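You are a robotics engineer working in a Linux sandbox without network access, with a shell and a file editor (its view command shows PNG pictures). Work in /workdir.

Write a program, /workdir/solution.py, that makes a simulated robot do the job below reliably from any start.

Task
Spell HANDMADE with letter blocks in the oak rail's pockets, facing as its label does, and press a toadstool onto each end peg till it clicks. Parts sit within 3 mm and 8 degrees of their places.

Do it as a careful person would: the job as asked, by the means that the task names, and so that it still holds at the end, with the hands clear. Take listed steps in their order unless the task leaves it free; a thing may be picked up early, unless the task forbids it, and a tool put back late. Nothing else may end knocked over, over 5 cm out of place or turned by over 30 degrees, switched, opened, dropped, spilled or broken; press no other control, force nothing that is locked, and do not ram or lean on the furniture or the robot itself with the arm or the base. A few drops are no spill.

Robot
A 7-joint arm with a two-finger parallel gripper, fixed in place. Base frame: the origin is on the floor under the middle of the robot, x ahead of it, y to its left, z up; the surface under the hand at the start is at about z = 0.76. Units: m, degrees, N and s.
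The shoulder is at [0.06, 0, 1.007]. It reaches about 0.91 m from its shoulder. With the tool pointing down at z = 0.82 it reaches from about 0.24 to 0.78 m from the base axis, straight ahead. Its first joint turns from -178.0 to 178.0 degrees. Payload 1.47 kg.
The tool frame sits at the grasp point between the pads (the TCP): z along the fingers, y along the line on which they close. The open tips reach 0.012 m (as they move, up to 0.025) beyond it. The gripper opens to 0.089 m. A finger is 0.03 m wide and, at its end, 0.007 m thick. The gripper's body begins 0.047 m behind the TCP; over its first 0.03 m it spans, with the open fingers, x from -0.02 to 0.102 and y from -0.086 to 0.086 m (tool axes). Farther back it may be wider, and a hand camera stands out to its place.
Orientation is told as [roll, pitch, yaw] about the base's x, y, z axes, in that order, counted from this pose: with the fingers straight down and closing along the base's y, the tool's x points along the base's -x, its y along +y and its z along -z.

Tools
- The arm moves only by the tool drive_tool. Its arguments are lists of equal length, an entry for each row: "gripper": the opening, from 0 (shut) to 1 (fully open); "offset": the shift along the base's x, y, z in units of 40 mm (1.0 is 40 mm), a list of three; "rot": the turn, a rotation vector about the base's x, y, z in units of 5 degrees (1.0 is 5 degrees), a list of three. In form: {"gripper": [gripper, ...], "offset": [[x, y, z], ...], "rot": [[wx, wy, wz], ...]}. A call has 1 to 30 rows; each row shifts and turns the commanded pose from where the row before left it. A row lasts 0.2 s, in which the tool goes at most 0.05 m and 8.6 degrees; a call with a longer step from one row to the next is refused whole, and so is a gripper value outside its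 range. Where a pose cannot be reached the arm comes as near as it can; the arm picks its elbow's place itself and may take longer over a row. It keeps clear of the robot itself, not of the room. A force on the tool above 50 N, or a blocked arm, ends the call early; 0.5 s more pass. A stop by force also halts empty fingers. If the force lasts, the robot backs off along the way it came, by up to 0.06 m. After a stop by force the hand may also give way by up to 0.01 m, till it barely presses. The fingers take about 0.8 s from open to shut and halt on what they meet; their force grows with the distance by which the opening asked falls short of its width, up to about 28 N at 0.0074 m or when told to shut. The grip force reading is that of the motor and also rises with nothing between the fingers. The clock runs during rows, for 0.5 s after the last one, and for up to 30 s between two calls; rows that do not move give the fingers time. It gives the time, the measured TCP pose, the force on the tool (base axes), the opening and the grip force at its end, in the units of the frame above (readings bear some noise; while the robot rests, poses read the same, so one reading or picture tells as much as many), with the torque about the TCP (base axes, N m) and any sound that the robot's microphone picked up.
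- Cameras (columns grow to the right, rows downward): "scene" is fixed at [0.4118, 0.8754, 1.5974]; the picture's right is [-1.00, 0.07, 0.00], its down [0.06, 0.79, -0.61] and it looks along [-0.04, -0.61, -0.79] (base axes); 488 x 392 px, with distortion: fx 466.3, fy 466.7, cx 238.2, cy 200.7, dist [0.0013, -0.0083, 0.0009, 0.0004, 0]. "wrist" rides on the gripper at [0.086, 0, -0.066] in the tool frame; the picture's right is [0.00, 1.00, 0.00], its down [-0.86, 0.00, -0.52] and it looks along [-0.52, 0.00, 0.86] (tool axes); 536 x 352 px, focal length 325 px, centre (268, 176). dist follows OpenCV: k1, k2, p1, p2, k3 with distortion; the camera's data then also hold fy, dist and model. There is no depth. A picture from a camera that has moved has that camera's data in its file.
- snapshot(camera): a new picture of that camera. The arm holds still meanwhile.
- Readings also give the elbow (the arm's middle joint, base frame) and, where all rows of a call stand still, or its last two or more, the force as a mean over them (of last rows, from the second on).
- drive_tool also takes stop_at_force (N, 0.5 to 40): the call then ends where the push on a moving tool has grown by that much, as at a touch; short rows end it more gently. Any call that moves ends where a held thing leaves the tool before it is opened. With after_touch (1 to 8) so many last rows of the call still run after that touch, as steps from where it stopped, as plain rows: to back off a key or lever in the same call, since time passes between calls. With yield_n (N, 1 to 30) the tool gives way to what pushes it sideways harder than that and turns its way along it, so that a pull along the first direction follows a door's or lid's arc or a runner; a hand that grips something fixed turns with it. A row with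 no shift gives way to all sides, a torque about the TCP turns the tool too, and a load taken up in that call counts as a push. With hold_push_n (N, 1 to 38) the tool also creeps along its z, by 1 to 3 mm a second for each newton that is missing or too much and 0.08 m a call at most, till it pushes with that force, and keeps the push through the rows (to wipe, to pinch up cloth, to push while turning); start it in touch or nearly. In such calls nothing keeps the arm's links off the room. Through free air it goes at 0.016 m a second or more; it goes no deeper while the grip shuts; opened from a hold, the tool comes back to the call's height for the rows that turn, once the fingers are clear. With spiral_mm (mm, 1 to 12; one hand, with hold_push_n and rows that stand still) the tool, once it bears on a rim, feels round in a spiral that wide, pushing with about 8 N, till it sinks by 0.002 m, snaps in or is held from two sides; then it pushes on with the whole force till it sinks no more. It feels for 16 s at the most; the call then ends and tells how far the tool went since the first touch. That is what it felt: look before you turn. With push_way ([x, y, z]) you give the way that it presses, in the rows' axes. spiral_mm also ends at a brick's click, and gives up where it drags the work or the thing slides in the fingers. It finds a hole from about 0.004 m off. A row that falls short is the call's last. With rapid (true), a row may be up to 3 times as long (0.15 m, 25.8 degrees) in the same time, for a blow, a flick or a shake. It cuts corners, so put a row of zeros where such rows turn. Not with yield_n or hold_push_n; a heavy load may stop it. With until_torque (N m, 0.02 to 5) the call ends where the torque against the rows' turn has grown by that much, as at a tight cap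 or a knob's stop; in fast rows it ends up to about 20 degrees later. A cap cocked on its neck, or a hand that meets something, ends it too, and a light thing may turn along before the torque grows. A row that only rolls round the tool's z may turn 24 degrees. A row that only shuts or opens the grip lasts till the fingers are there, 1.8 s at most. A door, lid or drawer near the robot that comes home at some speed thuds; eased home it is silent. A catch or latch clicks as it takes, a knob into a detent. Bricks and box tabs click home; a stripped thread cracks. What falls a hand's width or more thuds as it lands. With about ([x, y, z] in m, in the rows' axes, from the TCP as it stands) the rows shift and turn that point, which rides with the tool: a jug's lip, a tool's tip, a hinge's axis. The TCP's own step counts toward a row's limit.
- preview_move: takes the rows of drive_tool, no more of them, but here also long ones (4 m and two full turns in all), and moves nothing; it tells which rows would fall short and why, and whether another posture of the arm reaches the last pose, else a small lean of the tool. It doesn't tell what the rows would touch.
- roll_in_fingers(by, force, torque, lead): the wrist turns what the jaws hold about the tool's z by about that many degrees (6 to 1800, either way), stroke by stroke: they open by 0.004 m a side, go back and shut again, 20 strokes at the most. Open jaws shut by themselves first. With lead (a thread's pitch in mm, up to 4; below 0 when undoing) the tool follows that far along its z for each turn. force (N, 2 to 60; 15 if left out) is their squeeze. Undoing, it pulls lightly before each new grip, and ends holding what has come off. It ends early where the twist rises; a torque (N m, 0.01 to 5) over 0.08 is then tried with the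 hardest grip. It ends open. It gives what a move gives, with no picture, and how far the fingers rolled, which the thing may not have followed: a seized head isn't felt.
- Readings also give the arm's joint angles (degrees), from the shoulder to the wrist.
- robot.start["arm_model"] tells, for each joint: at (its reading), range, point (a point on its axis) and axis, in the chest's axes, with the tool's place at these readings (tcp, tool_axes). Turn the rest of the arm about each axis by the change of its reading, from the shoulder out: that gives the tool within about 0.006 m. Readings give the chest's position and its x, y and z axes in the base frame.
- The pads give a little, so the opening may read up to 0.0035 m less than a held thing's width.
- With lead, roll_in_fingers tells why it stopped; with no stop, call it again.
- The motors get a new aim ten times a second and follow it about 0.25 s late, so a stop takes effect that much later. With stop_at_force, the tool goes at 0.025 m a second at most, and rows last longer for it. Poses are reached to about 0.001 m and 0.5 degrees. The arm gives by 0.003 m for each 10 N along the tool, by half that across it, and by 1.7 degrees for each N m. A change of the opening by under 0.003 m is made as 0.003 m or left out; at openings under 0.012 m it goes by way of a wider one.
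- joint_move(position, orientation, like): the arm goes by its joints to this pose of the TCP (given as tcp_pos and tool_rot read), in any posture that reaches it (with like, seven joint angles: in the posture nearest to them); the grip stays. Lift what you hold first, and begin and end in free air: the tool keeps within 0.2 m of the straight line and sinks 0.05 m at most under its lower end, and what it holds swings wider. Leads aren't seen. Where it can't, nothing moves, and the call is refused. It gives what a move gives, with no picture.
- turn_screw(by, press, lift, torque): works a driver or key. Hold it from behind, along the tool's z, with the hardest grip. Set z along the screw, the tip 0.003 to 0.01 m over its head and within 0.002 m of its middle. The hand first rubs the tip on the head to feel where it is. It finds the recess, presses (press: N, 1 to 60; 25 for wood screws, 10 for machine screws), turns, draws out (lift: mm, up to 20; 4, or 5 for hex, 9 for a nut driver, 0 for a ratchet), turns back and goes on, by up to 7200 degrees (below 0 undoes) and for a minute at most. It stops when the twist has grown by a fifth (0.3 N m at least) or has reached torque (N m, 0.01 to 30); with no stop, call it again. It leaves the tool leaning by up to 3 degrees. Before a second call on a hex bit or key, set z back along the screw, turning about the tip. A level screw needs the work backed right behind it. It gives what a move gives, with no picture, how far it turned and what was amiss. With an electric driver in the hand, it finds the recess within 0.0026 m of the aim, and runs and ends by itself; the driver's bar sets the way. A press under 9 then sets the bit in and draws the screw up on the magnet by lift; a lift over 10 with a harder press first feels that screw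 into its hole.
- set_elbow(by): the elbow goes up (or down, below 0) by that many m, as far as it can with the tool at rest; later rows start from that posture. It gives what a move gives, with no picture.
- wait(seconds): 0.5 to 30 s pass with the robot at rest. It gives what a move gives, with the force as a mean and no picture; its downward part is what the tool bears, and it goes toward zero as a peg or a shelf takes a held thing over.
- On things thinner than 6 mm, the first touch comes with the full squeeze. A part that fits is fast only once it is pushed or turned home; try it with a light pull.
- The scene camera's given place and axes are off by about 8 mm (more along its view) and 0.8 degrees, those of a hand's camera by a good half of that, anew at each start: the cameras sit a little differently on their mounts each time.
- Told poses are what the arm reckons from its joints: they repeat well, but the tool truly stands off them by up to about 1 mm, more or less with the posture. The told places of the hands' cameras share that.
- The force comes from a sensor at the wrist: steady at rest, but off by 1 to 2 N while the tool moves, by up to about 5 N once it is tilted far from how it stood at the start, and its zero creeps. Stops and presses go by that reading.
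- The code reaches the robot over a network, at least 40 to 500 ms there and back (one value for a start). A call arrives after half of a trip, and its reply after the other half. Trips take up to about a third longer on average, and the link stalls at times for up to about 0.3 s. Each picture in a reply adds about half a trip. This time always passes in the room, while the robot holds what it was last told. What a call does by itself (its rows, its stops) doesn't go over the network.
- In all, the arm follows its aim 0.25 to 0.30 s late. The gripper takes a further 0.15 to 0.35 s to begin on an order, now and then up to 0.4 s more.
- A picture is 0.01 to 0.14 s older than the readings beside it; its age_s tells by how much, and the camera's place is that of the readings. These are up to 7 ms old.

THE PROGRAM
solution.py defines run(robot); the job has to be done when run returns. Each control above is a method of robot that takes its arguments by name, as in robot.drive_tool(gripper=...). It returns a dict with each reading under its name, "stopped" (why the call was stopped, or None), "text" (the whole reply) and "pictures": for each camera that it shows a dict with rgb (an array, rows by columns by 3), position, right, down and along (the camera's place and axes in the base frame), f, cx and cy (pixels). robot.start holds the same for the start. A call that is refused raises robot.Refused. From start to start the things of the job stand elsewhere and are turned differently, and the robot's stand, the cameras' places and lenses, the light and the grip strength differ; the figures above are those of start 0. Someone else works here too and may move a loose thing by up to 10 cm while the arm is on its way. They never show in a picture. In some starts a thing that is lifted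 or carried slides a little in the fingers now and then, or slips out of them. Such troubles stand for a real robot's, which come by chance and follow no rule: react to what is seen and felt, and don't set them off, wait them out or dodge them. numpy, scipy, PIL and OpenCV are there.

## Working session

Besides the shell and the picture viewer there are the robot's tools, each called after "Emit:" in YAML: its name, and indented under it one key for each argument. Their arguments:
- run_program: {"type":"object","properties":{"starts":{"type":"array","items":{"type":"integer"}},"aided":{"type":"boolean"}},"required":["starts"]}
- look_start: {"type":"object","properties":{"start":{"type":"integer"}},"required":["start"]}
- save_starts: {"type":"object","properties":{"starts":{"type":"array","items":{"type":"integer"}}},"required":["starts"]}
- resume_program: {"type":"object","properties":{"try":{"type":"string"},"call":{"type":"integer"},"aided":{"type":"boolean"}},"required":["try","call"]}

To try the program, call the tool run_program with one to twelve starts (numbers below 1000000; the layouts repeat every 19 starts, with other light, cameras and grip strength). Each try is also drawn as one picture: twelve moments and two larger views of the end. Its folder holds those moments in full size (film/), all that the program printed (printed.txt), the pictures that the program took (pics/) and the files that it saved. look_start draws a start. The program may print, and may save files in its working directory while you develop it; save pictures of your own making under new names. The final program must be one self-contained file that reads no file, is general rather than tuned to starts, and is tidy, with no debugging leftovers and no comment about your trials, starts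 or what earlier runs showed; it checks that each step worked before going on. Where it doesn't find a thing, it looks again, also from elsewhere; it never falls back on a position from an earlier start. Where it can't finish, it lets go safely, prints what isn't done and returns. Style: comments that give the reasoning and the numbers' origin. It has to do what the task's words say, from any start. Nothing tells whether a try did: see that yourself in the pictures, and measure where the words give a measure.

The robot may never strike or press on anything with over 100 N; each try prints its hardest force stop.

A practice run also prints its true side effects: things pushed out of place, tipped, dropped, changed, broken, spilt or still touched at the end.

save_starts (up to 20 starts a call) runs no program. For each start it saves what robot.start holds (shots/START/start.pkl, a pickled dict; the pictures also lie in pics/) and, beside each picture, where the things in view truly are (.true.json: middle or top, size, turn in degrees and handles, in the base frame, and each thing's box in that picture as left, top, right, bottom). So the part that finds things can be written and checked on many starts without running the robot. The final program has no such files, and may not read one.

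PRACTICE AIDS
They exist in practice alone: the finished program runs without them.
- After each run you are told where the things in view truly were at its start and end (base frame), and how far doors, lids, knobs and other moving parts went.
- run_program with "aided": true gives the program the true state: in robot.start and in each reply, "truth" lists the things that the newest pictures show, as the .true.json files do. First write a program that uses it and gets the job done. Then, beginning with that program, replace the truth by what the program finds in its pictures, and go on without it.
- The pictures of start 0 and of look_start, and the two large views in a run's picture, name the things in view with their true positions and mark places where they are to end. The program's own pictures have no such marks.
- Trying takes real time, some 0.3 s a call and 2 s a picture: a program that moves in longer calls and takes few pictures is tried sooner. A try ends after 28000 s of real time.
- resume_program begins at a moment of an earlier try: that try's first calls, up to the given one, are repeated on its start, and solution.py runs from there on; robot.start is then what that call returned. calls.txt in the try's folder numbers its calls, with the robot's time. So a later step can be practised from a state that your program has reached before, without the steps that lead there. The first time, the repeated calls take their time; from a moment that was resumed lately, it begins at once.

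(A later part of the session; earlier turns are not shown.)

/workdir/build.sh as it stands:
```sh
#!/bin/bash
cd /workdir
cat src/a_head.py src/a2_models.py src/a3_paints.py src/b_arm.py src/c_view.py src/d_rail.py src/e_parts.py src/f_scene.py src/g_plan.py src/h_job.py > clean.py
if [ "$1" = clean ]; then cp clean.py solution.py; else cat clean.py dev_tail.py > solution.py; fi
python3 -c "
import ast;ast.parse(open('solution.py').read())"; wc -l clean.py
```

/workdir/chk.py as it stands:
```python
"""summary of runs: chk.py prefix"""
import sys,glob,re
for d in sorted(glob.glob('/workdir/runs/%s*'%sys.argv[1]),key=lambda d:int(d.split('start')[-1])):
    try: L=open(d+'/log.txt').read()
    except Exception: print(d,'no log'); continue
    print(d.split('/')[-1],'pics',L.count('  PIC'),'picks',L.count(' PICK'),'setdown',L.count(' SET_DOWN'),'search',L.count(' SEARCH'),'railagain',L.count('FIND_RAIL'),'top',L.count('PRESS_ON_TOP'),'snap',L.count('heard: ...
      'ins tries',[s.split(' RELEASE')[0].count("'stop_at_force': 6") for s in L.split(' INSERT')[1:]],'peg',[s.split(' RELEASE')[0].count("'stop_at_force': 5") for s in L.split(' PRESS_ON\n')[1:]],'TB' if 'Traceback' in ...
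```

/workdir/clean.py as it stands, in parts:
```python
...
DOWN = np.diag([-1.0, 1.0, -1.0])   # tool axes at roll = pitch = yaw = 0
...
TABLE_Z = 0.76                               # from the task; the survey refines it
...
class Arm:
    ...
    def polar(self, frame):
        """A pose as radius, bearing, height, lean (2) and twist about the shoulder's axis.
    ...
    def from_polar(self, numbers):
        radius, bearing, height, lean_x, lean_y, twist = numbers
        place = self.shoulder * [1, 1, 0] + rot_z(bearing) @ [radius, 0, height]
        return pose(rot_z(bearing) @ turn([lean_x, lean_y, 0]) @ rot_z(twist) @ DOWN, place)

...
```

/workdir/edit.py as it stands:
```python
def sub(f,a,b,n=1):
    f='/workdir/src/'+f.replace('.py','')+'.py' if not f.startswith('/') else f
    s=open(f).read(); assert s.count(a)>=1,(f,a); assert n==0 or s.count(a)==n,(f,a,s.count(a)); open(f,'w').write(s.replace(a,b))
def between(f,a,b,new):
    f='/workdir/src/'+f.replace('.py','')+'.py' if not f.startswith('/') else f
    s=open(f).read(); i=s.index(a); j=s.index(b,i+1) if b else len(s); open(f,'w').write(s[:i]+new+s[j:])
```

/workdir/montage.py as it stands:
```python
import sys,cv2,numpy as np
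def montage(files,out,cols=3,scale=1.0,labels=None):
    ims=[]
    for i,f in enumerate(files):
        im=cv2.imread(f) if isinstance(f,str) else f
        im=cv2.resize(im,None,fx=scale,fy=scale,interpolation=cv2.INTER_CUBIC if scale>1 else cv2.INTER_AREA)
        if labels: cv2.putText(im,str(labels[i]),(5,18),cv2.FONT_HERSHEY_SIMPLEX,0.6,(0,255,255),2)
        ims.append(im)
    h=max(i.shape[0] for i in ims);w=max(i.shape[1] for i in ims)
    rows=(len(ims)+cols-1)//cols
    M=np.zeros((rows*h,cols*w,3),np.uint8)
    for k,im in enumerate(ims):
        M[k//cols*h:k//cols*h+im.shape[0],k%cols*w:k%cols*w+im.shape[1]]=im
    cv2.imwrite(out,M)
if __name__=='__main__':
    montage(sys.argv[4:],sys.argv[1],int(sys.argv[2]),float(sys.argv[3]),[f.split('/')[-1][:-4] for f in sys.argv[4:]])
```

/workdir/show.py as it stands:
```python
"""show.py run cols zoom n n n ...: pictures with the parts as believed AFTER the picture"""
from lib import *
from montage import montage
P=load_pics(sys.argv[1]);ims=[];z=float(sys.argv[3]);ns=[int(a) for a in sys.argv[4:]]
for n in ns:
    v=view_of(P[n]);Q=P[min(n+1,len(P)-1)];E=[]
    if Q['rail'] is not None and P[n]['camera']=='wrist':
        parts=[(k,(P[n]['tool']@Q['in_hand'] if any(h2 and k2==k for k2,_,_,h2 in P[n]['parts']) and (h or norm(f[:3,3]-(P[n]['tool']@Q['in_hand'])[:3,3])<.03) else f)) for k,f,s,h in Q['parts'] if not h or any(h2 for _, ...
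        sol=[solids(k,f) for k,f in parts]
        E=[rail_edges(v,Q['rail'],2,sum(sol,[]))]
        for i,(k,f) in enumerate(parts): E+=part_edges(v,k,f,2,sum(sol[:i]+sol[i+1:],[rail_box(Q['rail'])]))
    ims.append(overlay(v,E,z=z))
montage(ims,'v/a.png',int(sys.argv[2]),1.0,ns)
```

Emit:
resume_program:
  try: "020_start122"
  call: 262

```text
start 122: the program ran to its end; ended at 599 s after 4 calls; force stops 0; side effects: none; picture: runs/029_start122/film.png
truly, at the start (base frame, m): oak sign rail middle [0.357, 0.343, 0.785], turned -45.0 degrees; red letter block middle [0.417, 0.167, 0.785], turned -167.0 degrees; blue letter block middle [0.162, 0.576, 0.785], turned -150.0 degrees; green letter block middle [0.308, 0.291, 0.785], turned -32.0 degrees; orange letter block middle [0.524, 0.295, 0.785], turned -23.0 degrees; purple letter block middle [0.289, 0.222, 0.785], turned -145.0 degrees; blue letter block middle [0.37, 0.211, 0.785], turned 158.0 degrees; orange letter block middle [0.461, 0.338, 0.785], turned 51.0 degrees; pink letter block middle [0.467, 0.132, 0.785], turned -102.0 degrees; wooden toadstool middle [0.026, 0.525, 0.783], turned -140.0 degrees; wooden toadstool middle [0.561, 0.135, 0.783], turned -131.0 degrees; teal letter block middle [0.226, 0.262, 0.785], turned -65.0 degrees; cream gift card middle [0.456, 0.442, 0.76], turned -31.0 degrees; bag of carded green buttons middle [0.358, 0.55, 0.765], turned -31.0 degrees; black letter block middle [0.078, 0.488, 0.785], turned -39.0 degrees; blue gift card middle [0.573, 0.354, 0.76], turned -54.0 degrees
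truly, at the end (base frame, m): oak sign rail middle [0.357, 0.342, 0.785], turned -45.0 degrees; red letter block middle [0.249, 0.451, 0.813], turned -45.0 degrees; blue letter block middle [0.28, 0.421, 0.813], turned -45.0 degrees; green letter block middle [0.311, 0.389, 0.813], turned -45.0 degrees; orange letter block middle [0.435, 0.264, 0.813], turned -45.0 degrees; purple letter block middle [0.373, 0.326, 0.813], turned -45.0 degrees; blue letter block middle [0.405, 0.296, 0.813], turned -45.0 degrees; orange letter block middle [0.341, 0.358, 0.813], turned -45.0 degrees; pink letter block middle [0.466, 0.234, 0.813], turned -45.0 degrees; wooden toadstool middle [0.214, 0.486, 0.824], turned 152.0 degrees; wooden toadstool middle [0.501, 0.199, 0.824], turned -96.0 degrees; teal letter block middle [0.226, 0.262, 0.785], turned -65.0 degrees; weighing bowl middle [0.675, 0.223, 0.783], turned -45.0 degrees; blue gift card middle [0.573, 0.354, 0.76], turned -54.0 degrees; cream gift card middle [0.456, 0.442, 0.76], turned -31.0 degrees; ink pad middle [0.655, 0.436, 0.768], turned -45.0 degrees
[0.436, 0.1677, 0.9701] [0.1, -14.1, 59.8] [121.9, 49.9, -118.5, 134.1, 57.4, 76.9, 99.1] [-0.011, 0.2011, 1.2152]
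592.0 [0.4358, 0.1672, 0.9692] [0.2, -14.0, 59.7] [154.3, 25.2, -138.6, 137.4, 32.4, 56.2, 117.5] [-0.0049, 0.07, 1.2891] 56.2, 117.5] | elbow: [-0.0049, 0.07, 1.2891] | out of reach, approached as far as the arm can: row 1 | chest position: [-0.0001, -0.0, 1.007] | chest axes: [[1.0, 0.0, 0.0], [0.0, 1.0, 0.0], [0.0, 0.0, 1.0]]
593.4 [0.4359, 0.1674, 0.9694] [0.2, -14.1, 59.8] [165.2, 22.1, -148.0, 137.9, 26.7, 53.7, 121.8] [-0.0002, 0.0441, 1.295] 
594.7 [0.436, 0.1674, 0.9696] [0.2, -14.1, 59.7] [165.1, 22.1, -148.0, 137.9, 26.8, 53.7, 121.8] [-0.0, 0.0448, 1.2952] 
598.8 [0.4449, 0.171, 1.08] [0.0, 0.1, -155.8] [23.0, -11.3, 0.8, 110.4, 0.1, 80.7, -0.4] [0.0538, -0.0021, 1.3051]
```

```bash
cd /workdir; cat runs/*/log.txt | grep -c STRAIGHTEN; grep -l "no way there" runs/*/log.txt; cat > e.py <<'EOF'
from edit import *
between('b_arm','''        bearing = self.polar(self.tool)[1]
        goal = self.from_polar([0.42''','''    def could_go''','''        bearing = float(self.polar(self.tool)[1])
        for radius in (0.42, 0.42, 0.5, 0.35):
            goal = self.from_polar([radius, bearing, TABLE_Z + 0.32, 0, 0, -180])
            angles = Rotation.from_matrix(goal[:3, :3] @ DOWN).as_euler("xyz", degrees=True)
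            try:
                self.reply = self.robot.joint_move(position=goal[:3, 3].tolist(), orientation=angles.tolist(),
                                                   like=[bearing, -11, 0, 110, 0, 81, 0])
                return
            except self.robot.Refused:
                # With the elbow far out to one side, the hand would swing too wide on the way.
                self.reply = self.robot.set_elbow(by=0.3)

''')
EOF
python3 e.py; ./build.sh
```

```text
61
runs/020_start122/log.txt
2024 clean.py
```

Emit:
run_program:
  starts: [114,250,331,305,339,306,357,342,274,216,286,243]
  aided: true

```text
start 114: the program ran to its end; ended at 416 s after 224 calls; force stops 0; side effects: none; picture: runs/030_start114/film.png
truly, at the start (base frame, m): oak sign rail middle [0.551, 0.368, 0.785], turned -47.0 degrees; red letter block middle [0.736, 0.315, 0.785], turned -21.0 degrees; blue letter block middle [0.255, 0.438, 0.785], turned -85.0 degrees; green letter block middle [0.425, 0.37, 0.785], turned 87.0 degrees; orange letter block middle [0.62, 0.19, 0.785], turned 12.0 degrees; purple letter block middle [0.353, 0.416, 0.785], turned 47.0 degrees; blue letter block middle [0.644, 0.134, 0.785], turned -9.0 degrees; orange letter block middle [0.466, 0.276, 0.785], turned -148.0 degrees; pink letter block middle [0.67, 0.372, 0.785], turned 8.0 degrees; wooden toadstool middle [0.248, 0.615, 0.783], turned -46.0 degrees; wooden toadstool middle [0.767, 0.122, 0.783], turned 44.0 degrees; black letter block middle [0.254, 0.523, 0.785], turned -39.0 degrees; teal letter block middle [0.403, 0.297, 0.785], turned -65.0 degrees
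truly, at the end (base frame, m): oak sign rail middle [0.55, 0.367, 0.785], turned -47.0 degrees; red letter block middle [0.445, 0.479, 0.813], turned -47.0 degrees; blue letter block middle [0.476, 0.447, 0.813], turned -47.0 degrees; green letter block middle [0.505, 0.414, 0.813], turned -47.0 degrees; orange letter block middle [0.626, 0.286, 0.813], turned -46.0 degrees; purple letter block middle [0.566, 0.35, 0.813], turned -47.0 degrees; blue letter block middle [0.596, 0.318, 0.813], turned -47.0 degrees; orange letter block middle [0.536, 0.383, 0.813], turned -46.0 degrees; pink letter block middle [0.656, 0.254, 0.813], turned -46.0 degrees; wooden toadstool middle [0.411, 0.514, 0.824], turned 147.0 degrees; wooden toadstool middle [0.69, 0.219, 0.824], turned 37.0 degrees; black letter block middle [0.254, 0.523, 0.785], turned -39.0 degrees; teal letter block middle [0.403, 0.297, 0.785], turned -65.0 degrees; bag of carded green buttons middle [0.535, 0.585, 0.765], turned -31.0 degrees; bag of carded blue buttons middle [0.445, 0.693, 0.765], turned -50.0 degrees; cream gift card middle [0.633, 0.478, 0.76], turned -31.0 degrees
HANDMADE is spelt and both toadstools have clicked home.

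start 250: the program ran to its end; ended at 511 s after 228 calls; force stops 0; side effects: none; picture: runs/030_start250/film.png
truly, at the start (base frame, m): oak sign rail middle [0.479, 0.421, 0.785], turned -44.0 degrees; red letter block middle [0.647, 0.173, 0.785], turned 171.0 degrees; blue letter block middle [0.222, 0.631, 0.785], turned 98.0 degrees; green letter block middle [0.483, 0.523, 0.785], turned 59.0 degrees; orange letter block middle [0.631, 0.375, 0.785], turned 100.0 degrees; purple letter block middle [0.256, 0.764, 0.785], turned -119.0 degrees; blue letter block middle [0.445, 0.315, 0.785], turned 158.0 degrees; orange letter block middle [0.129, 0.571, 0.785], turned 114.0 degrees; pink letter block middle [0.48, 0.243, 0.785], turned -161.0 degrees; wooden toadstool middle [0.268, 0.464, 0.783], turned 142.0 degrees; wooden toadstool middle [0.527, 0.186, 0.783], turned 138.0 degrees; teal letter block middle [0.332, 0.368, 0.785], turned -65.0 degrees
truly, at the end (base frame, m): oak sign rail middle [0.479, 0.42, 0.785], turned -44.0 degrees; red letter block middle [0.368, 0.527, 0.813], turned -44.0 degrees; blue letter block middle [0.527, 0.374, 0.813], turned -44.0 degrees; green letter block middle [0.432, 0.466, 0.813], turned -45.0 degrees; orange letter block middle [0.462, 0.435, 0.813], turned -44.0 degrees; purple letter block middle [0.494, 0.405, 0.813], turned -44.0 degrees; blue letter block middle [0.4, 0.497, 0.813], turned -44.0 degrees; wooden toadstool middle [0.333, 0.561, 0.824], turned -142.0 degrees; teal letter block middle [0.332, 0.368, 0.785], turned -65.0 degrees; black letter block middle [0.184, 0.594, 0.785], turned -39.0 degrees; bag of carded green buttons middle [0.464, 0.656, 0.765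], turned -31.0 degrees; bag of carded blue buttons middle [0.374, 0.764, 0.765], turned -50.0 degrees; cream gift card middle [0.562, 0.548, 0.76], turned -31.0 degrees; thread spool middle [0.541, 0.767, 0.781], turned -45.0 degrees; marker pen middle [0.618, 0.676, 0.769], turned 35.0 degrees; bag of carded red buttons middle [0.35, 0.88, 0.765], turned -41.0 degrees
A: there is no room for the fingers
HANDMADE is spelt and both toadstools have clicked home.

start 331: the program ran to its end; ended at 469 s after 238 calls; force stops 0; side effects: none; picture: runs/030_start331/film.png
truly, at the start (base frame, m): oak sign rail middle [0.357, 0.343, 0.785], turned -45.0 degrees; red letter block middle [0.417, 0.167, 0.785], turned -167.0 degrees; blue letter block middle [0.162, 0.576, 0.785], turned -150.0 degrees; green letter block middle [0.308, 0.291, 0.785], turned -32.0 degrees; orange letter block middle [0.524, 0.295, 0.785], turned -23.0 degrees; purple letter block middle [0.289, 0.222, 0.785], turned -145.0 degrees; blue letter block middle [0.37, 0.211, 0.785], turned 158.0 degrees; orange letter block middle [0.461, 0.338, 0.785], turned 51.0 degrees; pink letter block middle [0.467, 0.132, 0.785], turned -102.0 degrees; wooden toadstool middle [0.026, 0.525, 0.783], turned -140.0 degrees; wooden toadstool middle [0.561, 0.135, 0.783], turned -131.0 degrees; teal letter block middle [0.226, 0.262, 0.785], turned -65.0 degrees
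truly, at the end (base frame, m): oak sign rail middle [0.358, 0.343, 0.785], turned -45.0 degrees; red letter block middle [0.249, 0.453, 0.813], turned -45.0 degrees; blue letter block middle [0.281, 0.421, 0.813], turned -45.0 degrees; green letter block middle [0.312, 0.39, 0.813], turned -45.0 degrees; orange letter block middle [0.437, 0.265, 0.813], turned -45.0 degrees; purple letter block middle [0.374, 0.328, 0.813], turned -45.0 degrees; blue letter block middle [0.405, 0.297, 0.813], turned -45.0 degrees; orange letter block middle [0.343, 0.359, 0.813], turned -45.0 degrees; pink letter block middle [0.468, 0.234, 0.813], turned -45.0 degrees; wooden toadstool middle [0.215, 0.487, 0.824], turned -146.0 degrees; black letter block middle [0.078, 0.488, 0.785], turned -39.0 degrees; teal letter block middle [0.226, 0.262, 0.785], turned -65.0 degrees; bag of carded green buttons middle [0.358, 0.55, 0.765], turned -31.0 degrees; bag of carded blue buttons middle [0.268, 0.658, 0.765], turned -50.0 degrees; cream gift card middle [0.456, 0.442, 0.76], turned -31.0 degrees; thread spool middle [0.435, 0.661, 0.781], turned -45.0 degrees
E: things aren't as they were last seen
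HANDMADE is spelt and both toadstools have clicked home.

start 305: the program ran to its end; ended at 549 s after 227 calls; force stops 0; side effects: none; picture: runs/030_start305/film.png
truly, at the start (base frame, m): oak sign rail middle [0.318, 0.365, 0.785], turned -47.0 degrees; red letter block middle [0.598, 0.118, 0.785], turned -140.0 degrees; blue letter block middle [0.008, 0.472, 0.785], turned -176.0 degrees; green letter block middle [0.5, 0.317, 0.785], turned 114.0 degrees; orange letter block middle [0.587, 0.037, 0.785], turned 143.0 degrees; purple letter block middle [0.036, 0.533, 0.785], turned 57.0 degrees; blue letter block middle [0.385, 0.19, 0.785], turned -144.0 degrees; orange letter block middle [0.091, 0.383, 0.785], turned -172.0 degrees; pink letter block middle [0.407, 0.127, 0.785], turned 149.0 degrees; wooden toadstool middle [0.138, 0.567, 0.783], turned 62.0 degrees; wooden toadstool middle [0.531, 0.157, 0.783], turned -52.0 degrees; teal letter block middle [0.226, 0.262, 0.785], turned -65.0 degrees; weighing bowl middle [0.675, 0.223, 0.783], turned -45.0 degrees; blue gift card middle [0.573, 0.354, 0.76], turned -54.0 degrees; cream gift card middle [0.456, 0.442, 0.76], turned -31.0 degrees
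truly, at the end (base frame, m): oak sign rail middle [0.318, 0.363, 0.785], turned -47.0 degrees; red letter block middle [0.213, 0.475, 0.813], turned -47.0 degrees; blue letter block middle [0.243, 0.443, 0.813], turned -47.0 degrees; green letter block middle [0.273, 0.41, 0.813], turned -47.0 degrees; orange letter block middle [0.394, 0.283, 0.813], turned -47.0 degrees; purple letter block middle [0.334, 0.347, 0.813], turned -46.0 degrees; blue letter block middle [0.364, 0.315, 0.813], turned -47.0 degrees; orange letter block middle [0.303, 0.379, 0.813], turned -47.0 degrees; pink letter block middle [0.424, 0.25, 0.813], turned -47.0 degrees; wooden toadstool middle [0.179, 0.511, 0.824], turned 35.0 degrees; wooden toadstool middle [0.457, 0.215, 0.824], turned -19.0 degrees; black letter block middle [0.078, 0.488, 0.785], turned -39.0 degrees; bag of carded green buttons middle [0.358, 0.55, 0.765], turned -31.0 degrees; bag of carded blue buttons middle [0.268, 0.658, 0.765], turned -50.0 degrees; cream gift card middle [0.456, 0.442, 0.76], turned -31.0 degrees; bag of carded red buttons middle [0.244, 0.774, 0.765], turned -41.0 degrees
HANDMADE is spelt and both toadstools have clicked home.

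start 339: the program ran to its end; ended at 554 s after 234 calls; force stops 0; side effects: none; picture: runs/030_start339/film.png
truly, at the start (base frame, m): oak sign rail middle [0.475, 0.281, 0.785], turned -44.0 degrees; red letter block middle [0.605, -0.06, 0.785], turned -85.0 degrees; blue letter block middle [0.211, 0.501, 0.785], turned 0.0 degrees; green letter block middle [0.588, 0.287, 0.785], turned 174.0 degrees; orange letter block middle [0.719, -0.018, 0.785], turned 163.0 degrees; purple letter block middle [0.263, 0.468, 0.785], turned 66.0 degrees; blue letter block middle [0.268, 0.261, 0.785], turned -36.0 degrees; orange letter block middle [0.23, 0.413, 0.785], turned -96.0 degrees; pink letter block middle [0.464, 0.128, 0.785], turned -48.0 degrees; wooden toadstool middle [0.128, 0.417, 0.783], turned -173.0 degrees; wooden toadstool middle [0.545, 0.064, 0.783], turned -40.0 degrees; teal letter block middle [0.332, 0.226, 0.785], turned -65.0 degrees
truly, at the end (base frame, m): oak sign rail middle [0.475, 0.281, 0.785], turned -44.0 degrees; red letter block middle [0.365, 0.388, 0.813], turned -44.0 degrees; blue letter block middle [0.522, 0.234, 0.813], turned -43.0 degrees; green letter block middle [0.428, 0.327, 0.813], turned -44.0 degrees; orange letter block middle [0.554, 0.205, 0.813], turned -44.0 degrees; purple letter block middle [0.491, 0.265, 0.813], turned -44.0 degrees; blue letter block middle [0.396, 0.357, 0.813], turned -43.0 degrees; orange letter block middle [0.459, 0.296, 0.813], turned -45.0 degrees; pink letter block middle [0.586, 0.173, 0.813], turned -44.0 degrees; wooden toadstool middle [0.329, 0.422, 0.824], turned 103.0 degrees; wooden toadstool middle [0.621, 0.139, 0.824], turned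 -83.0 degrees; teal letter block middle [0.332, 0.226, 0.785], turned -65.0 degrees; black letter block middle [0.184, 0.453, 0.785], turned -39.0 degrees; bag of carded green buttons middle [0.464, 0.514, 0.765], turned -31.0 degrees; bag of carded blue buttons middle [0.375, 0.622, 0.765], turned -50.0 degrees; cream gift card middle [0.562, 0.407, 0.76], turned -31.0 degrees
D: it slipped out of the fingers
HANDMADE is spelt and both toadstools have clicked home.

start 306: the program ran to its end; ended at 444 s after 222 calls; force stops 0; side effects: none; picture: runs/030_start306/film.png
truly, at the start (base frame, m): oak sign rail middle [0.322, 0.378, 0.785], turned -45.0 degrees; red letter block middle [0.453, 0.103, 0.785], turned -93.0 degrees; blue letter block middle [0.106, 0.544, 0.785], turned -87.0 degrees; green letter block middle [0.292, 0.295, 0.785], turned -163.0 degrees; orange letter block middle [0.57, 0.143, 0.785], turned 151.0 degrees; purple letter block middle [0.442, 0.354, 0.785], turned -137.0 degrees; blue letter block middle [0.339, 0.255, 0.785], turned 177.0 degrees; orange letter block middle [0.128, 0.396, 0.785], turned -105.0 degrees; pink letter block middle [0.271, 0.203, 0.785], turned 149.0 degrees; wooden toadstool middle [0.068, 0.617, 0.783], turned -92.0 degrees; wooden toadstool middle [0.366, 0.191, 0.783], turned -121.0 degrees; teal letter block middle [0.191, 0.297, 0.785], turned -65.0 degrees; cream gift card middle [0.421, 0.477, 0.76], turned -31.0 degrees; blue gift card middle [0.537, 0.389, 0.76], turned -54.0 degrees; bag of carded green buttons middle [0.323, 0.585, 0.765], turned -31.0 degrees; weighing bowl middle [0.64, 0.258, 0.783], turned -45.0 degrees
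truly, at the end (base frame, m): oak sign rail middle [0.321, 0.376, 0.785], turned -45.0 degrees; red letter block middle [0.212, 0.485, 0.813], turned -45.0 degrees; blue letter block middle [0.243, 0.454, 0.813], turned -45.0 degrees; green letter block middle [0.274, 0.422, 0.813], turned -45.0 degrees; orange letter block middle [0.399, 0.298, 0.813], turned -44.0 degrees; purple letter block middle [0.336, 0.361, 0.813], turned -44.0 degrees; blue letter block middle [0.367, 0.33, 0.813], turned -45.0 degrees; orange letter block middle [0.305, 0.392, 0.813], turned -44.0 degrees; pink letter block middle [0.43, 0.267, 0.813], turned -45.0 degrees; wooden toadstool middle [0.177, 0.52, 0.824], turned -177.0 degrees; wooden toadstool middle [0.464, 0.233, 0.824], turned -65.0 degrees; black letter block middle [0.042, 0.523, 0.785], turned -39.0 degrees; teal letter block middle [0.191, 0.297, 0.785], turned -65.0 degrees; bag of carded green buttons middle [0.323, 0.585, 0.765], turned -31.0 degrees; bag of carded blue buttons middle [0.233, 0.693, 0.765], turned -50.0 degrees; cream gift card middle [0.421, 0.477, 0.76], turned -31.0 degrees
HANDMADE is spelt and both toadstools have clicked home.

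start 357: the program ran to its end; ended at 465 s after 229 calls; force stops 0; side effects: none; picture: runs/030_start357/film.png
truly, at the start (base frame, m): oak sign rail middle [0.431, 0.532, 0.785], turned -45.0 degrees; red letter block middle [0.184, 0.588, 0.785], turned -148.0 degrees; blue letter block middle [0.421, 0.431, 0.785], turned 73.0 degrees; green letter block middle [0.452, 0.35, 0.785], turned -176.0 degrees; orange letter block middle [0.652, 0.412, 0.785], turned -119.0 degrees; purple letter block middle [0.113, 0.656, 0.785], turned 126.0 degrees; blue letter block middle [0.254, 0.567, 0.785], turned 142.0 degrees; orange letter block middle [0.516, 0.555, 0.785], turned -133.0 degrees; pink letter block middle [0.469, 0.264, 0.785], turned -138.0 degrees; wooden toadstool middle [0.232, 0.783, 0.783], turned -72.0 degrees; wooden toadstool middle [0.647, 0.323, 0.783], turned -67.0 degrees
truly, at the end (base frame, m): oak sign rail middle [0.43, 0.529, 0.785], turned -45.0 degrees; red letter block middle [0.321, 0.638, 0.813], turned -45.0 degrees; blue letter block middle [0.477, 0.483, 0.813], turned -45.0 degrees; green letter block middle [0.383, 0.575, 0.813], turned -45.0 degrees; orange letter block middle [0.508, 0.452, 0.813], turned -44.0 degrees; purple letter block middle [0.446, 0.514, 0.813], turned -44.0 degrees; blue letter block middle [0.352, 0.607, 0.813], turned -45.0 degrees; orange letter block middle [0.414, 0.545, 0.813], turned -45.0 degrees; pink letter block middle [0.54, 0.421, 0.813], turned -44.0 degrees; wooden toadstool middle [0.285, 0.672, 0.824], turned 4.0 degrees; wooden toadstool middle [0.574, 0.387, 0.824], turned -72.0 degrees; black letter block middle [0.184, 0.665, 0.785],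 turned -39.0 degrees; bag of carded green buttons middle [0.464, 0.726, 0.765], turned -31.0 degrees; bag of carded blue buttons middle [0.374, 0.835, 0.765], turned -50.0 degrees; cream gift card middle [0.562, 0.619, 0.76], turned -31.0 degrees; bag of carded red buttons middle [0.35, 0.951, 0.765], turned -41.0 degrees
HANDMADE is spelt and both toadstools have clicked home.

start 342: the program ran to its end; ended at 431 s after 225 calls; force stops 0; side effects: none; picture: runs/030_start342/film.png
truly, at the start (base frame, m): oak sign rail middle [0.551, 0.368, 0.785], turned -47.0 degrees; red letter block middle [0.736, 0.315, 0.785], turned -21.0 degrees; blue letter block middle [0.255, 0.438, 0.785], turned -85.0 degrees; green letter block middle [0.425, 0.37, 0.785], turned 87.0 degrees; orange letter block middle [0.62, 0.19, 0.785], turned 12.0 degrees; purple letter block middle [0.353, 0.416, 0.785], turned 47.0 degrees; blue letter block middle [0.644, 0.134, 0.785], turned -9.0 degrees; orange letter block middle [0.466, 0.276, 0.785], turned -148.0 degrees; pink letter block middle [0.67, 0.372, 0.785], turned 8.0 degrees; wooden toadstool middle [0.248, 0.615, 0.783], turned -46.0 degrees; wooden toadstool middle [0.767, 0.122, 0.783], turned 44.0 degrees
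truly, at the end (base frame, m): oak sign rail middle [0.55, 0.366, 0.785], turned -47.0 degrees; red letter block middle [0.445, 0.478, 0.813], turned -47.0 degrees; blue letter block middle [0.475, 0.446, 0.813], turned -47.0 degrees; green letter block middle [0.505, 0.414, 0.813], turned -46.0 degrees; purple letter block middle [0.565, 0.35, 0.813], turned -47.0 degrees; blue letter block middle [0.595, 0.318, 0.813], turned -46.0 degrees; orange letter block middle [0.535, 0.382, 0.813], turned -47.0 degrees; wooden toadstool middle [0.411, 0.514, 0.824], turned -73.0 degrees; black letter block middle [0.254, 0.523, 0.785], turned -39.0 degrees; teal letter block middle [0.403, 0.297, 0.785], turned -65.0 degrees; bag of carded green buttons middle [0.535, 0.585, 0.765], turned -31.0 degrees; bag of carded blue buttons middle [0.445, 0.693, 0.765], turned -50.0 degrees; cream gift card middle [0.633, 0.478, 0.76], turned -31.0 degrees; thread spool middle [0.611, 0.697, 0.781], turned -45.0 degrees; bag of carded red buttons middle [0.42, 0.81, 0.765], turned -41.0 degrees; marker pen middle [0.689, 0.605, 0.769], turned 35.0 degrees
toadstool: there is no room for the fingers
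HANDMADE is spelt and both toadstools have clicked home.

start 274: the program ran to its end; ended at 407 s after 225 calls; force stops 0; side effects: none; picture: runs/030_start274/film.png
truly, at the start (base frame, m): oak sign rail middle [0.357, 0.343, 0.785], turned -45.0 degrees; red letter block middle [0.417, 0.167, 0.785], turned -167.0 degrees; blue letter block middle [0.162, 0.576, 0.785], turned -150.0 degrees; green letter block middle [0.308, 0.291, 0.785], turned -32.0 degrees; orange letter block middle [0.524, 0.295, 0.785], turned -23.0 degrees; purple letter block middle [0.289, 0.222, 0.785], turned -145.0 degrees; blue letter block middle [0.37, 0.211, 0.785], turned 158.0 degrees; orange letter block middle [0.461, 0.338, 0.785], turned 51.0 degrees; pink letter block middle [0.467, 0.132, 0.785], turned -102.0 degrees; wooden toadstool middle [0.026, 0.525, 0.783], turned -140.0 degrees; wooden toadstool middle [0.561, 0.135, 0.783], turned -131.0 degrees; teal letter block middle [0.226, 0.262, 0.785], turned -65.0 degrees; black letter block middle [0.078, 0.488, 0.785], turned -39.0 degrees; bag of carded green buttons middle [0.358, 0.55, 0.765], turned -31.0 degrees; cream gift card middle [0.456, 0.442, 0.76], turned -31.0 degrees; bag of carded blue buttons middle [0.268, 0.658, 0.765], turned -50.0 degrees
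truly, at the end (base frame, m): oak sign rail middle [0.357, 0.341, 0.785], turned -45.0 degrees; red letter block middle [0.248, 0.45, 0.813], turned -45.0 degrees; blue letter block middle [0.279, 0.419, 0.813], turned -45.0 degrees; green letter block middle [0.31, 0.388, 0.813], turned -45.0 degrees; orange letter block middle [0.435, 0.263, 0.813], turned -45.0 degrees; purple letter block middle [0.372, 0.326, 0.813], turned -45.0 degrees; blue letter block middle [0.404, 0.294, 0.813], turned -45.0 degrees; orange letter block middle [0.341, 0.356, 0.813], turned -45.0 degrees; pink letter block middle [0.466, 0.233, 0.813], turned -45.0 degrees; wooden toadstool middle [0.213, 0.485, 0.824], turned -169.0 degrees; wooden toadstool middle [0.5, 0.198, 0.824], turned 102.0 degrees; black letter block middle [0.078, 0.488, 0.785], turned -39.0 degrees; teal letter block middle [0.226, 0.262, 0.785], turned -65.0 degrees; bag of carded green buttons middle [0.358, 0.55, 0.765], turned -31.0 degrees; bag of carded blue buttons middle [0.268, 0.658, 0.765], turned -50.0 degrees; cream gift card middle [0.456, 0.442, 0.76], turned -31.0 degrees
HANDMADE is spelt and both toadstools have clicked home.

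start 216: the program ran to its end; ended at 470 s after 228 calls; force stops 0; side effects: none; picture: runs/030_start216/film.png
truly, at the start (base frame, m): oak sign rail middle [0.392, 0.449, 0.785], turned -45.0 degrees; red letter block middle [0.542, 0.423, 0.785], turned -124.0 degrees; blue letter block middle [0.083, 0.557, 0.785], turned -82.0 degrees; green letter block middle [0.204, 0.516, 0.785], turned 120.0 degrees; orange letter block middle [0.468, 0.172, 0.785], turned 127.0 degrees; purple letter block middle [0.415, 0.526, 0.785], turned 96.0 degrees; blue letter block middle [0.407, 0.303, 0.785], turned -137.0 degrees; orange letter block middle [0.157, 0.464, 0.785], turned -85.0 degrees; pink letter block middle [0.563, 0.114, 0.785], turned 72.0 degrees; wooden toadstool middle [0.156, 0.687, 0.783], turned 136.0 degrees; wooden toadstool middle [0.458, 0.269, 0.783], turned -151.0 degrees
truly, at the end (base frame, m): oak sign rail middle [0.391, 0.448, 0.785], turned -45.0 degrees; red letter block middle [0.282, 0.557, 0.813], turned -45.0 degrees; blue letter block middle [0.313, 0.526, 0.813], turned -46.0 degrees; green letter block middle [0.345, 0.494, 0.813], turned -45.0 degrees; orange letter block middle [0.469, 0.37, 0.813], turned -45.0 degrees; purple letter block middle [0.407, 0.433, 0.813], turned -46.0 degrees; blue letter block middle [0.438, 0.402, 0.813], turned -46.0 degrees; orange letter block middle [0.376, 0.464, 0.813], turned -45.0 degrees; pink letter block middle [0.501, 0.34, 0.813], turned -44.0 degrees; wooden toadstool middle [0.247, 0.591, 0.824], turned 171.0 degrees; wooden toadstool middle [0.535, 0.305, 0.824], turned -76.0 degrees; black letter block middle [0.113, 0.594, 0.785],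 turned -39.0 degrees; teal letter block middle [0.261, 0.368, 0.785], turned -65.0 degrees; bag of carded green buttons middle [0.394, 0.656, 0.765], turned -31.0 degrees; bag of carded blue buttons middle [0.304, 0.764, 0.765], turned -50.0 degrees; cream gift card middle [0.491, 0.548, 0.76], turned -31.0 degrees
HANDMADE is spelt and both toadstools have clicked home.

start 286: the program ran to its end; ended at 512 s after 240 calls; force stops 0; side effects: none; picture: runs/030_start286/film.png
truly, at the start (base frame, m): oak sign rail middle [0.318, 0.365, 0.785], turned -47.0 degrees; red letter block middle [0.598, 0.118, 0.785], turned -140.0 degrees; blue letter block middle [0.008, 0.472, 0.785], turned -176.0 degrees; green letter block middle [0.5, 0.316, 0.785], turned 114.0 degrees; orange letter block middle [0.587, 0.037, 0.785], turned 143.0 degrees; purple letter block middle [0.036, 0.533, 0.785], turned 57.0 degrees; blue letter block middle [0.385, 0.19, 0.785], turned -144.0 degrees; orange letter block middle [0.092, 0.383, 0.785], turned -172.0 degrees; pink letter block middle [0.408, 0.126, 0.785], turned 149.0 degrees; wooden toadstool middle [0.138, 0.567, 0.783], turned 62.0 degrees; wooden toadstool middle [0.531, 0.157, 0.783], turned -52.0 degrees; teal letter block middle [0.226, 0.262, 0.785], turned -65.0 degrees
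truly, at the end (base frame, m): oak sign rail middle [0.319, 0.364, 0.785], turned -47.0 degrees; red letter block middle [0.214, 0.476, 0.813], turned -47.0 degrees; blue letter block middle [0.244, 0.445, 0.813], turned -47.0 degrees; green letter block middle [0.274, 0.412, 0.813], turned -47.0 degrees; purple letter block middle [0.334, 0.348, 0.813], turned -47.0 degrees; blue letter block middle [0.364, 0.316, 0.813], turned -47.0 degrees; orange letter block middle [0.304, 0.38, 0.813], turned -47.0 degrees; wooden toadstool middle [0.18, 0.513, 0.824], turned 75.0 degrees; black letter block middle [0.078, 0.488, 0.785], turned -39.0 degrees; teal letter block middle [0.226, 0.262, 0.785], turned -65.0 degrees; bag of carded green buttons middle [0.359, 0.549, 0.765], turned -31.0 degrees; bag of carded blue buttons middle [0.269, 0.658, 0.765], turned -50.0 degrees; cream gift card middle [0.456, 0.442, 0.76], turned -31.0 degrees; bag of carded red buttons middle [0.244, 0.774, 0.765], turned -41.0 degrees; thread spool middle [0.435, 0.661, 0.781], turned -45.0 degrees; marker pen middle [0.513, 0.569, 0.769], turned 35.0 degrees
D: it slipped out of the fingers
HANDMADE is spelt and both toadstools have clicked home.

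start 243: the program ran to its end; ended at 504 s after 229 calls; force stops 0; side effects: none; picture: runs/030_start243/film.png
truly, at the start (base frame, m): oak sign rail middle [0.431, 0.532, 0.785], turned -45.0 degrees; red letter block middle [0.184, 0.588, 0.785], turned -148.0 degrees; blue letter block middle [0.421, 0.431, 0.785], turned 73.0 degrees; green letter block middle [0.452, 0.35, 0.785], turned -176.0 degrees; orange letter block middle [0.652, 0.412, 0.785], turned -119.0 degrees; purple letter block middle [0.113, 0.656, 0.785], turned 126.0 degrees; blue letter block middle [0.254, 0.567, 0.785], turned 142.0 degrees; orange letter block middle [0.516, 0.555, 0.785], turned -133.0 degrees; pink letter block middle [0.469, 0.264, 0.785], turned -138.0 degrees; wooden toadstool middle [0.232, 0.783, 0.783], turned -72.0 degrees; wooden toadstool middle [0.647, 0.323, 0.783], turned -67.0 degrees; teal letter block middle [0.332, 0.439, 0.785], turned -65.0 degrees; black letter block middle [0.184, 0.665, 0.785], turned -39.0 degrees
truly, at the end (base frame, m): oak sign rail middle [0.431, 0.53, 0.785], turned -45.0 degrees; red letter block middle [0.322, 0.638, 0.813], turned -45.0 degrees; blue letter block middle [0.478, 0.483, 0.813], turned -45.0 degrees; green letter block middle [0.384, 0.576, 0.813], turned -45.0 degrees; orange letter block middle [0.509, 0.453, 0.813], turned -45.0 degrees; purple letter block middle [0.446, 0.514, 0.813], turned -45.0 degrees; blue letter block middle [0.353, 0.607, 0.813], turned -46.0 degrees; orange letter block middle [0.415, 0.545, 0.813], turned -44.0 degrees; pink letter block middle [0.54, 0.421, 0.813], turned -45.0 degrees; wooden toadstool middle [0.287, 0.673, 0.824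], turned -37.0 degrees; wooden toadstool middle [0.575, 0.387, 0.824], turned -31.0 degrees; black letter block middle [0.184, 0.665, 0.785], turned -39.0 degrees; teal letter block middle [0.332, 0.439, 0.785], turned -65.0 degrees; bag of carded green buttons middle [0.464, 0.726, 0.765], turned -31.0 degrees; bag of carded blue buttons middle [0.374, 0.835, 0.765], turned -50.0 degrees; cream gift card middle [0.562, 0.619, 0.76], turned -31.0 degrees
HANDMADE is spelt and both toadstools have clicked home.
```

```bash
cd /workdir; python3 chk.py 030 | cut -c1-200; for r in 250 342 331 339 286; do echo "== $r"; grep -B7 -A5 "PRINT [A-Za-z]*:" runs/030_start$r/log.txt | cut -c1-250; done
```

```text
030_start114 pics 69 picks 10 setdown 0 search 0 railagain 0 top 0 snap 2 heard [] ins tries [1, 1, 1, 1, 1, 1, 1, 1] peg [1, 1]  ['cpu 37']
030_start216 pics 72 picks 10 setdown 0 search 0 railagain 0 top 0 snap 2 heard [] ins tries [1, 1, 1, 1, 1, 1, 1, 1] peg [1, 2]  ['cpu 39']
030_start243 pics 69 picks 10 setdown 0 search 0 railagain 0 top 0 snap 2 heard [] ins tries [1, 1, 1, 1, 1, 1, 1, 1] peg [1, 1]  ['cpu 36']
030_start250 pics 71 picks 11 setdown 0 search 0 railagain 0 top 0 snap 2 heard [] ins tries [1, 1, 1, 1, 1, 1, 1, 1] peg [1, 1]  ['cpu 37']
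030_start274 pics 71 picks 10 setdown 0 search 0 railagain 0 top 0 snap 2 heard [] ins tries [1, 1, 1, 1, 1, 1, 1, 1] peg [1, 2]  ['cpu 37']
030_start286 pics 76 picks 11 setdown 0 search 1 railagain 0 top 0 snap 2 heard ['thud'] ins tries [1, 1, 1, 0, 1, 1, 1, 1, 1] peg [1, 2]  ['cpu 40']
030_start305 pics 70 picks 10 setdown 0 search 0 railagain 0 top 0 snap 2 heard [] ins tries [1, 1, 1, 1, 1, 1, 1, 1] peg [1, 1]  ['cpu 37']
030_start306 pics 70 picks 10 setdown 0 search 0 railagain 0 top 0 snap 2 heard [] ins tries [1, 1, 1, 1, 1, 1, 1, 1] peg [1, 1]  ['cpu 37']
030_start331 pics 77 picks 11 setdown 0 search 2 railagain 0 top 0 snap 2 heard [] ins tries [1, 1, 1, 1, 1, 1, 1, 1] peg [1, 1]  ['cpu 38']
030_start339 pics 75 picks 11 setdown 0 search 1 railagain 0 top 0 snap 2 heard [] ins tries [1, 1, 1, 1, 1, 1, 1, 1] peg [1, 1]  ['cpu 38']
030_start342 pics 70 picks 11 setdown 0 search 0 railagain 0 top 0 snap 2 heard [] ins tries [1, 1, 1, 1, 1, 1, 1, 1] peg [1, 1]  ['cpu 36']
030_start357 pics 69 picks 10 setdown 0 search 0 railagain 0 top 0 snap 2 heard [] ins tries [1, 1, 1, 1, 1, 1, 1, 1] peg [1, 1]  ['cpu 36']
== 250
    railfit [ 0.  -0.5  0.6][0.  0.  0.4] share 0.98 n 102 cross 1.00 n 16 worth 137
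   FIT release M [22.   0.1 12.9][-0.   0.  -0.6] moved [ 0.1  0.  -0.1] share 0.85 n 66 err [-0.2  1.2  0.8] yaw -44/-44 tilt 0/0
FILL 5 A cpu 20
 PICK A [-330.1  -25.9  -15.9][ -0.    0.  142.2] lean 0->0 w 0.022 0.038 tilt 0->0 goal [66.  0. 13.][0. 0. 0.] 5 cpu 21
    go t=262.4 n=30  tcp [220.7 633.6 872.2] F [-0.3, -0.1, -0.2] w 0.0378 J [ -5   3 156]  
  PIC 39 wrist
    railfit [ 1.3 -0.  -0.8][ 0.   0.  -0.2] share 1.00 n 10 cross 1.00 n 10 worth 10
PRINT A: there is no room for the fingers
 PUT_BACK
FILL 5 A cpu 21
 PICK A [-330.7  -25.4  -15.8][  0.    0.  141.3] lean 0->0 w 0.022 0.038 tilt 0->0 goal [66.  0. 13.][0. 0. 0.] 5 cpu 21
    go t=269.5 n=26  tcp [220.9 629.  873.3] F [-0.3, 0.0, 0.0] w 0.0378 J [ 26 -20 -11]  
  PIC 40 wrist
== 342
    railfit [-0.2  0.8  0.7][ 0.  0. -0.] share 0.91 n 86 cross 1.00 n 16 worth 154
   FIT release toadstool [-202.9   -0.3   23.5][ 0.   0.  19.9] moved [-0.1 -0.2  0. ] share 0.77 n 75 err [ 1.1 -0.9  0.2] yaw -27/-73 tilt 0/0
FILL 9 toadstool cpu 30
 PICK toadstool [325.1 -10.  -17.4][-0.   0.  46.8] lean 5->5 w 0.038 0.054 tilt 0->0 goal [203.   -0.   23.5][  -0.   -0. -160.] 9 cpu 31
    go t=370.7 n=15  tcp [760.2 124.2 859.8] F [0.7, -0.3, -0.8] w 0.054 J [   8  -11 -135]  
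  PIC 61 wrist
    railfit [-1.5 -0.5 -0.9][0.  0.  0.1] share 1.00 n 4 cross 1.00 n 3 worth 4
PRINT toadstool: there is no room for the fingers
 PUT_BACK
FILL 9 toadstool cpu 31
 PICK toadstool [325.5  -8.8 -17.4][-0.   0.  46.8] lean 5->5 w 0.038 0.054 tilt 0->0 goal [203.   -0.   23.5][  0.   0. -20.] 9 cpu 31
    go t=376.0 n=19  tcp [762.1 118.6 861.1] F [0.3, -0.1, -0.6] w 0.054 J [-10  10 -25]  
  PIC 62 wrist
== 331
  PIC 51 wrist
    railfit [-0.1  1.2  0.2][ 0.   0.  -0.2] share 0.98 n 91 cross 1.00 n 24 worth 98
 PICK E [227.1 -72.1 -14.9][ -0.    0.  -56.9] lean 0->0 w 0.022 0.038 tilt 0->0 goal [154.   0.  13.][0. 0. 0.] 7 cpu 25
    go t=306.5 n=30  tcp [463.5 133.7 886. ] F [0.5, -0.2, 0.0] w 0.0383 J [ 4 -1 90]  
    go t=308.3 n=6  tcp [468.2 133.1 873.5] F [0.2, -0.4, 0.2] w 0.0383 J [  5   0 120]  
  PIC 52 wrist
    railfit [-0.2 -0.2 -0.2][0.  0.  0.1] share 0.98 n 53 cross 1.00 n 7 worth 56
PRINT E: things aren't as they were last seen
 PUT_BACK
FILL 7 E cpu 26
 SEARCH
    go t=315.6 n=30  tcp [448.2 152.5 996.5] F [0.4, -0.1, 0.0] w 0.0887 J [  -4    9 -113]  
    go t=316.6 n=2  tcp [447.4 153.3 999.2] F [0.5, -0.2, 0.1] w 0.0887 J [  -5   10 -121]  
== 339
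  PIC 45 wrist
    railfit [-0.2  0.3 -0.1][ 0.   0.  -0.1] share 1.00 n 15 cross 1.00 n 5 worth 15
    go t=324.6 n=15 {'stop_at_force': 3.5} tcp [718.  -15.8 808.6] F [-0.2, 0.3, -0.5] w 0.038 J [-2  2 15]  
    go t=326.2 n=1  tcp [718.1 -15.9 808.9] F [-0.1, 0.1, -0.4] w 0.022 J [-2  2 15]  
  PIC 46 wrist
    held D slid [-0.7 -1.6 -0.1] [ 0.1 -0.6  0.4] share 0.92 err [0.6 1.5 0.4] yaw 162/163 tilt 1/0
    go t=328.7 n=8  tcp [718.4 -15.8 876.8] F [-0.4, 0.3, -0.3] w 0.0 J [-2  2 15] held [381.8 -42.4  53. ][  -0.7   -0.  -153.5] stopped in row 5: the held thing left the tool; the commanded pose is now the measured one
PRINT D: it slipped out of the fingers
 PUT_BACK
FILL 6 D cpu 23
 SEARCH
    go t=334.1 n=22  tcp [662.8   8.5 994.3] F [-0.1, 0.3, -0.5] w 0.0889 J [  27   -5 -133]  
  PIC 47 wrist
== 286
    go t=188.6 n=16 {'stop_at_force': 3.5} tcp [ 93.4 383.4 808.3] F [-0.1, 0.1, -0.1] w 0.0381 J [  38   -1 -103]  
    go t=190.1 n=1  tcp [ 93.3 383.4 808.4] F [-0.2, 0.4, 0.2] w 0.022 J [  38   -1 -103]  
  PIC 30 wrist
    held D slid [ 0.2 -0.7 -0.2] [ 0.  -0.4 -0.1] share 0.96 err [-0.9 -0.7  0.2] yaw -171/-171 tilt 0/0
    go t=192.8 n=8  tcp [ 93.4 383.  910.3] F [-0.3, 0.2, -0.3] w 0.022 J [  35   10 -112] held [-168.3 -153.9   87. ][   0.5    0.2 -123.9] 
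 INSERT
    go t=194.8 n=30  tcp [123.9 388.  910. ] F [-0.4, -0.4, -0.2] w 0.0 J [ 39  13 -82] held [-153.  -126.9   86.7][  -1.3    1.8 -160.5] stopped in row 5: the held thing left the tool; the commanded pose is now the measured one heard: thud
PRINT D: it slipped out of the fingers
 PUT_BACK
FILL 3 D cpu 19
 SEARCH
    go t=196.4 n=4  tcp [  99.7  412.  1001.1] F [0.3, 0.0, -0.3] w 0.0889 J [ 35  24 -69]  
  PIC 31 wrist
```

```bash
cd /workdir; grep -n "SEARCH\|NEW\|GONE\|IDENT\|EXAMINE\|FILL\|PIC 5" runs/030_start331/log.txt | cut -c1-150 | sed -n 8,50p; python3 show.py 030_start331 3 1 50 51 52 53 54 55
```

```text
33:    NEW toadstool [-362.8 -105.1  -16.5][ 0.  0. 45.]
34:    NEW A [-302.1   26.8  -15. ][  -0.     0.  -104.3]
35:    NEW M [  36.9 -134.1  -15. ][ -0.    0.  -99.5]
36:    NEW D [ 77.2  70.3 -15. ][ 0.   0.  98.5]
37:    NEW W [-300.1  -95.3  -15. ][0.  0.  6.7]
50:FILL 0 H cpu 12
79:FILL 1 A cpu 13
109:FILL 2 N cpu 15
138:FILL 3 D cpu 17
170:FILL 4 M cpu 19
199:FILL 5 A cpu 21
228:FILL 6 D cpu 22
257:FILL 7 E cpu 24
258: SEARCH
262:  PIC 50 wrist
263:    NEW E [226.7 -71.9 -14.8][ -0.   -0.  -56.8]
265:  PIC 51 wrist
270:  PIC 52 wrist
274:FILL 7 E cpu 26
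275: SEARCH
278:  PIC 53 wrist
279: EXAMINE
281:  PIC 54 wrist
285:  PIC 55 wrist
287:    IDENTIFIED E None [226.6 -71.9 -14.5][ -0.    0.  -57.7] err [ 0.8 -1.2 -0. ] yaw -103/-102 tilt 0/0
290:  PIC 56 wrist
294:  PIC 57 wrist
299:  PIC 58 wrist
303:  PIC 59 wrist
327:FILL 8 toadstool cpu 31
360:FILL 9 toadstool cpu 34
```

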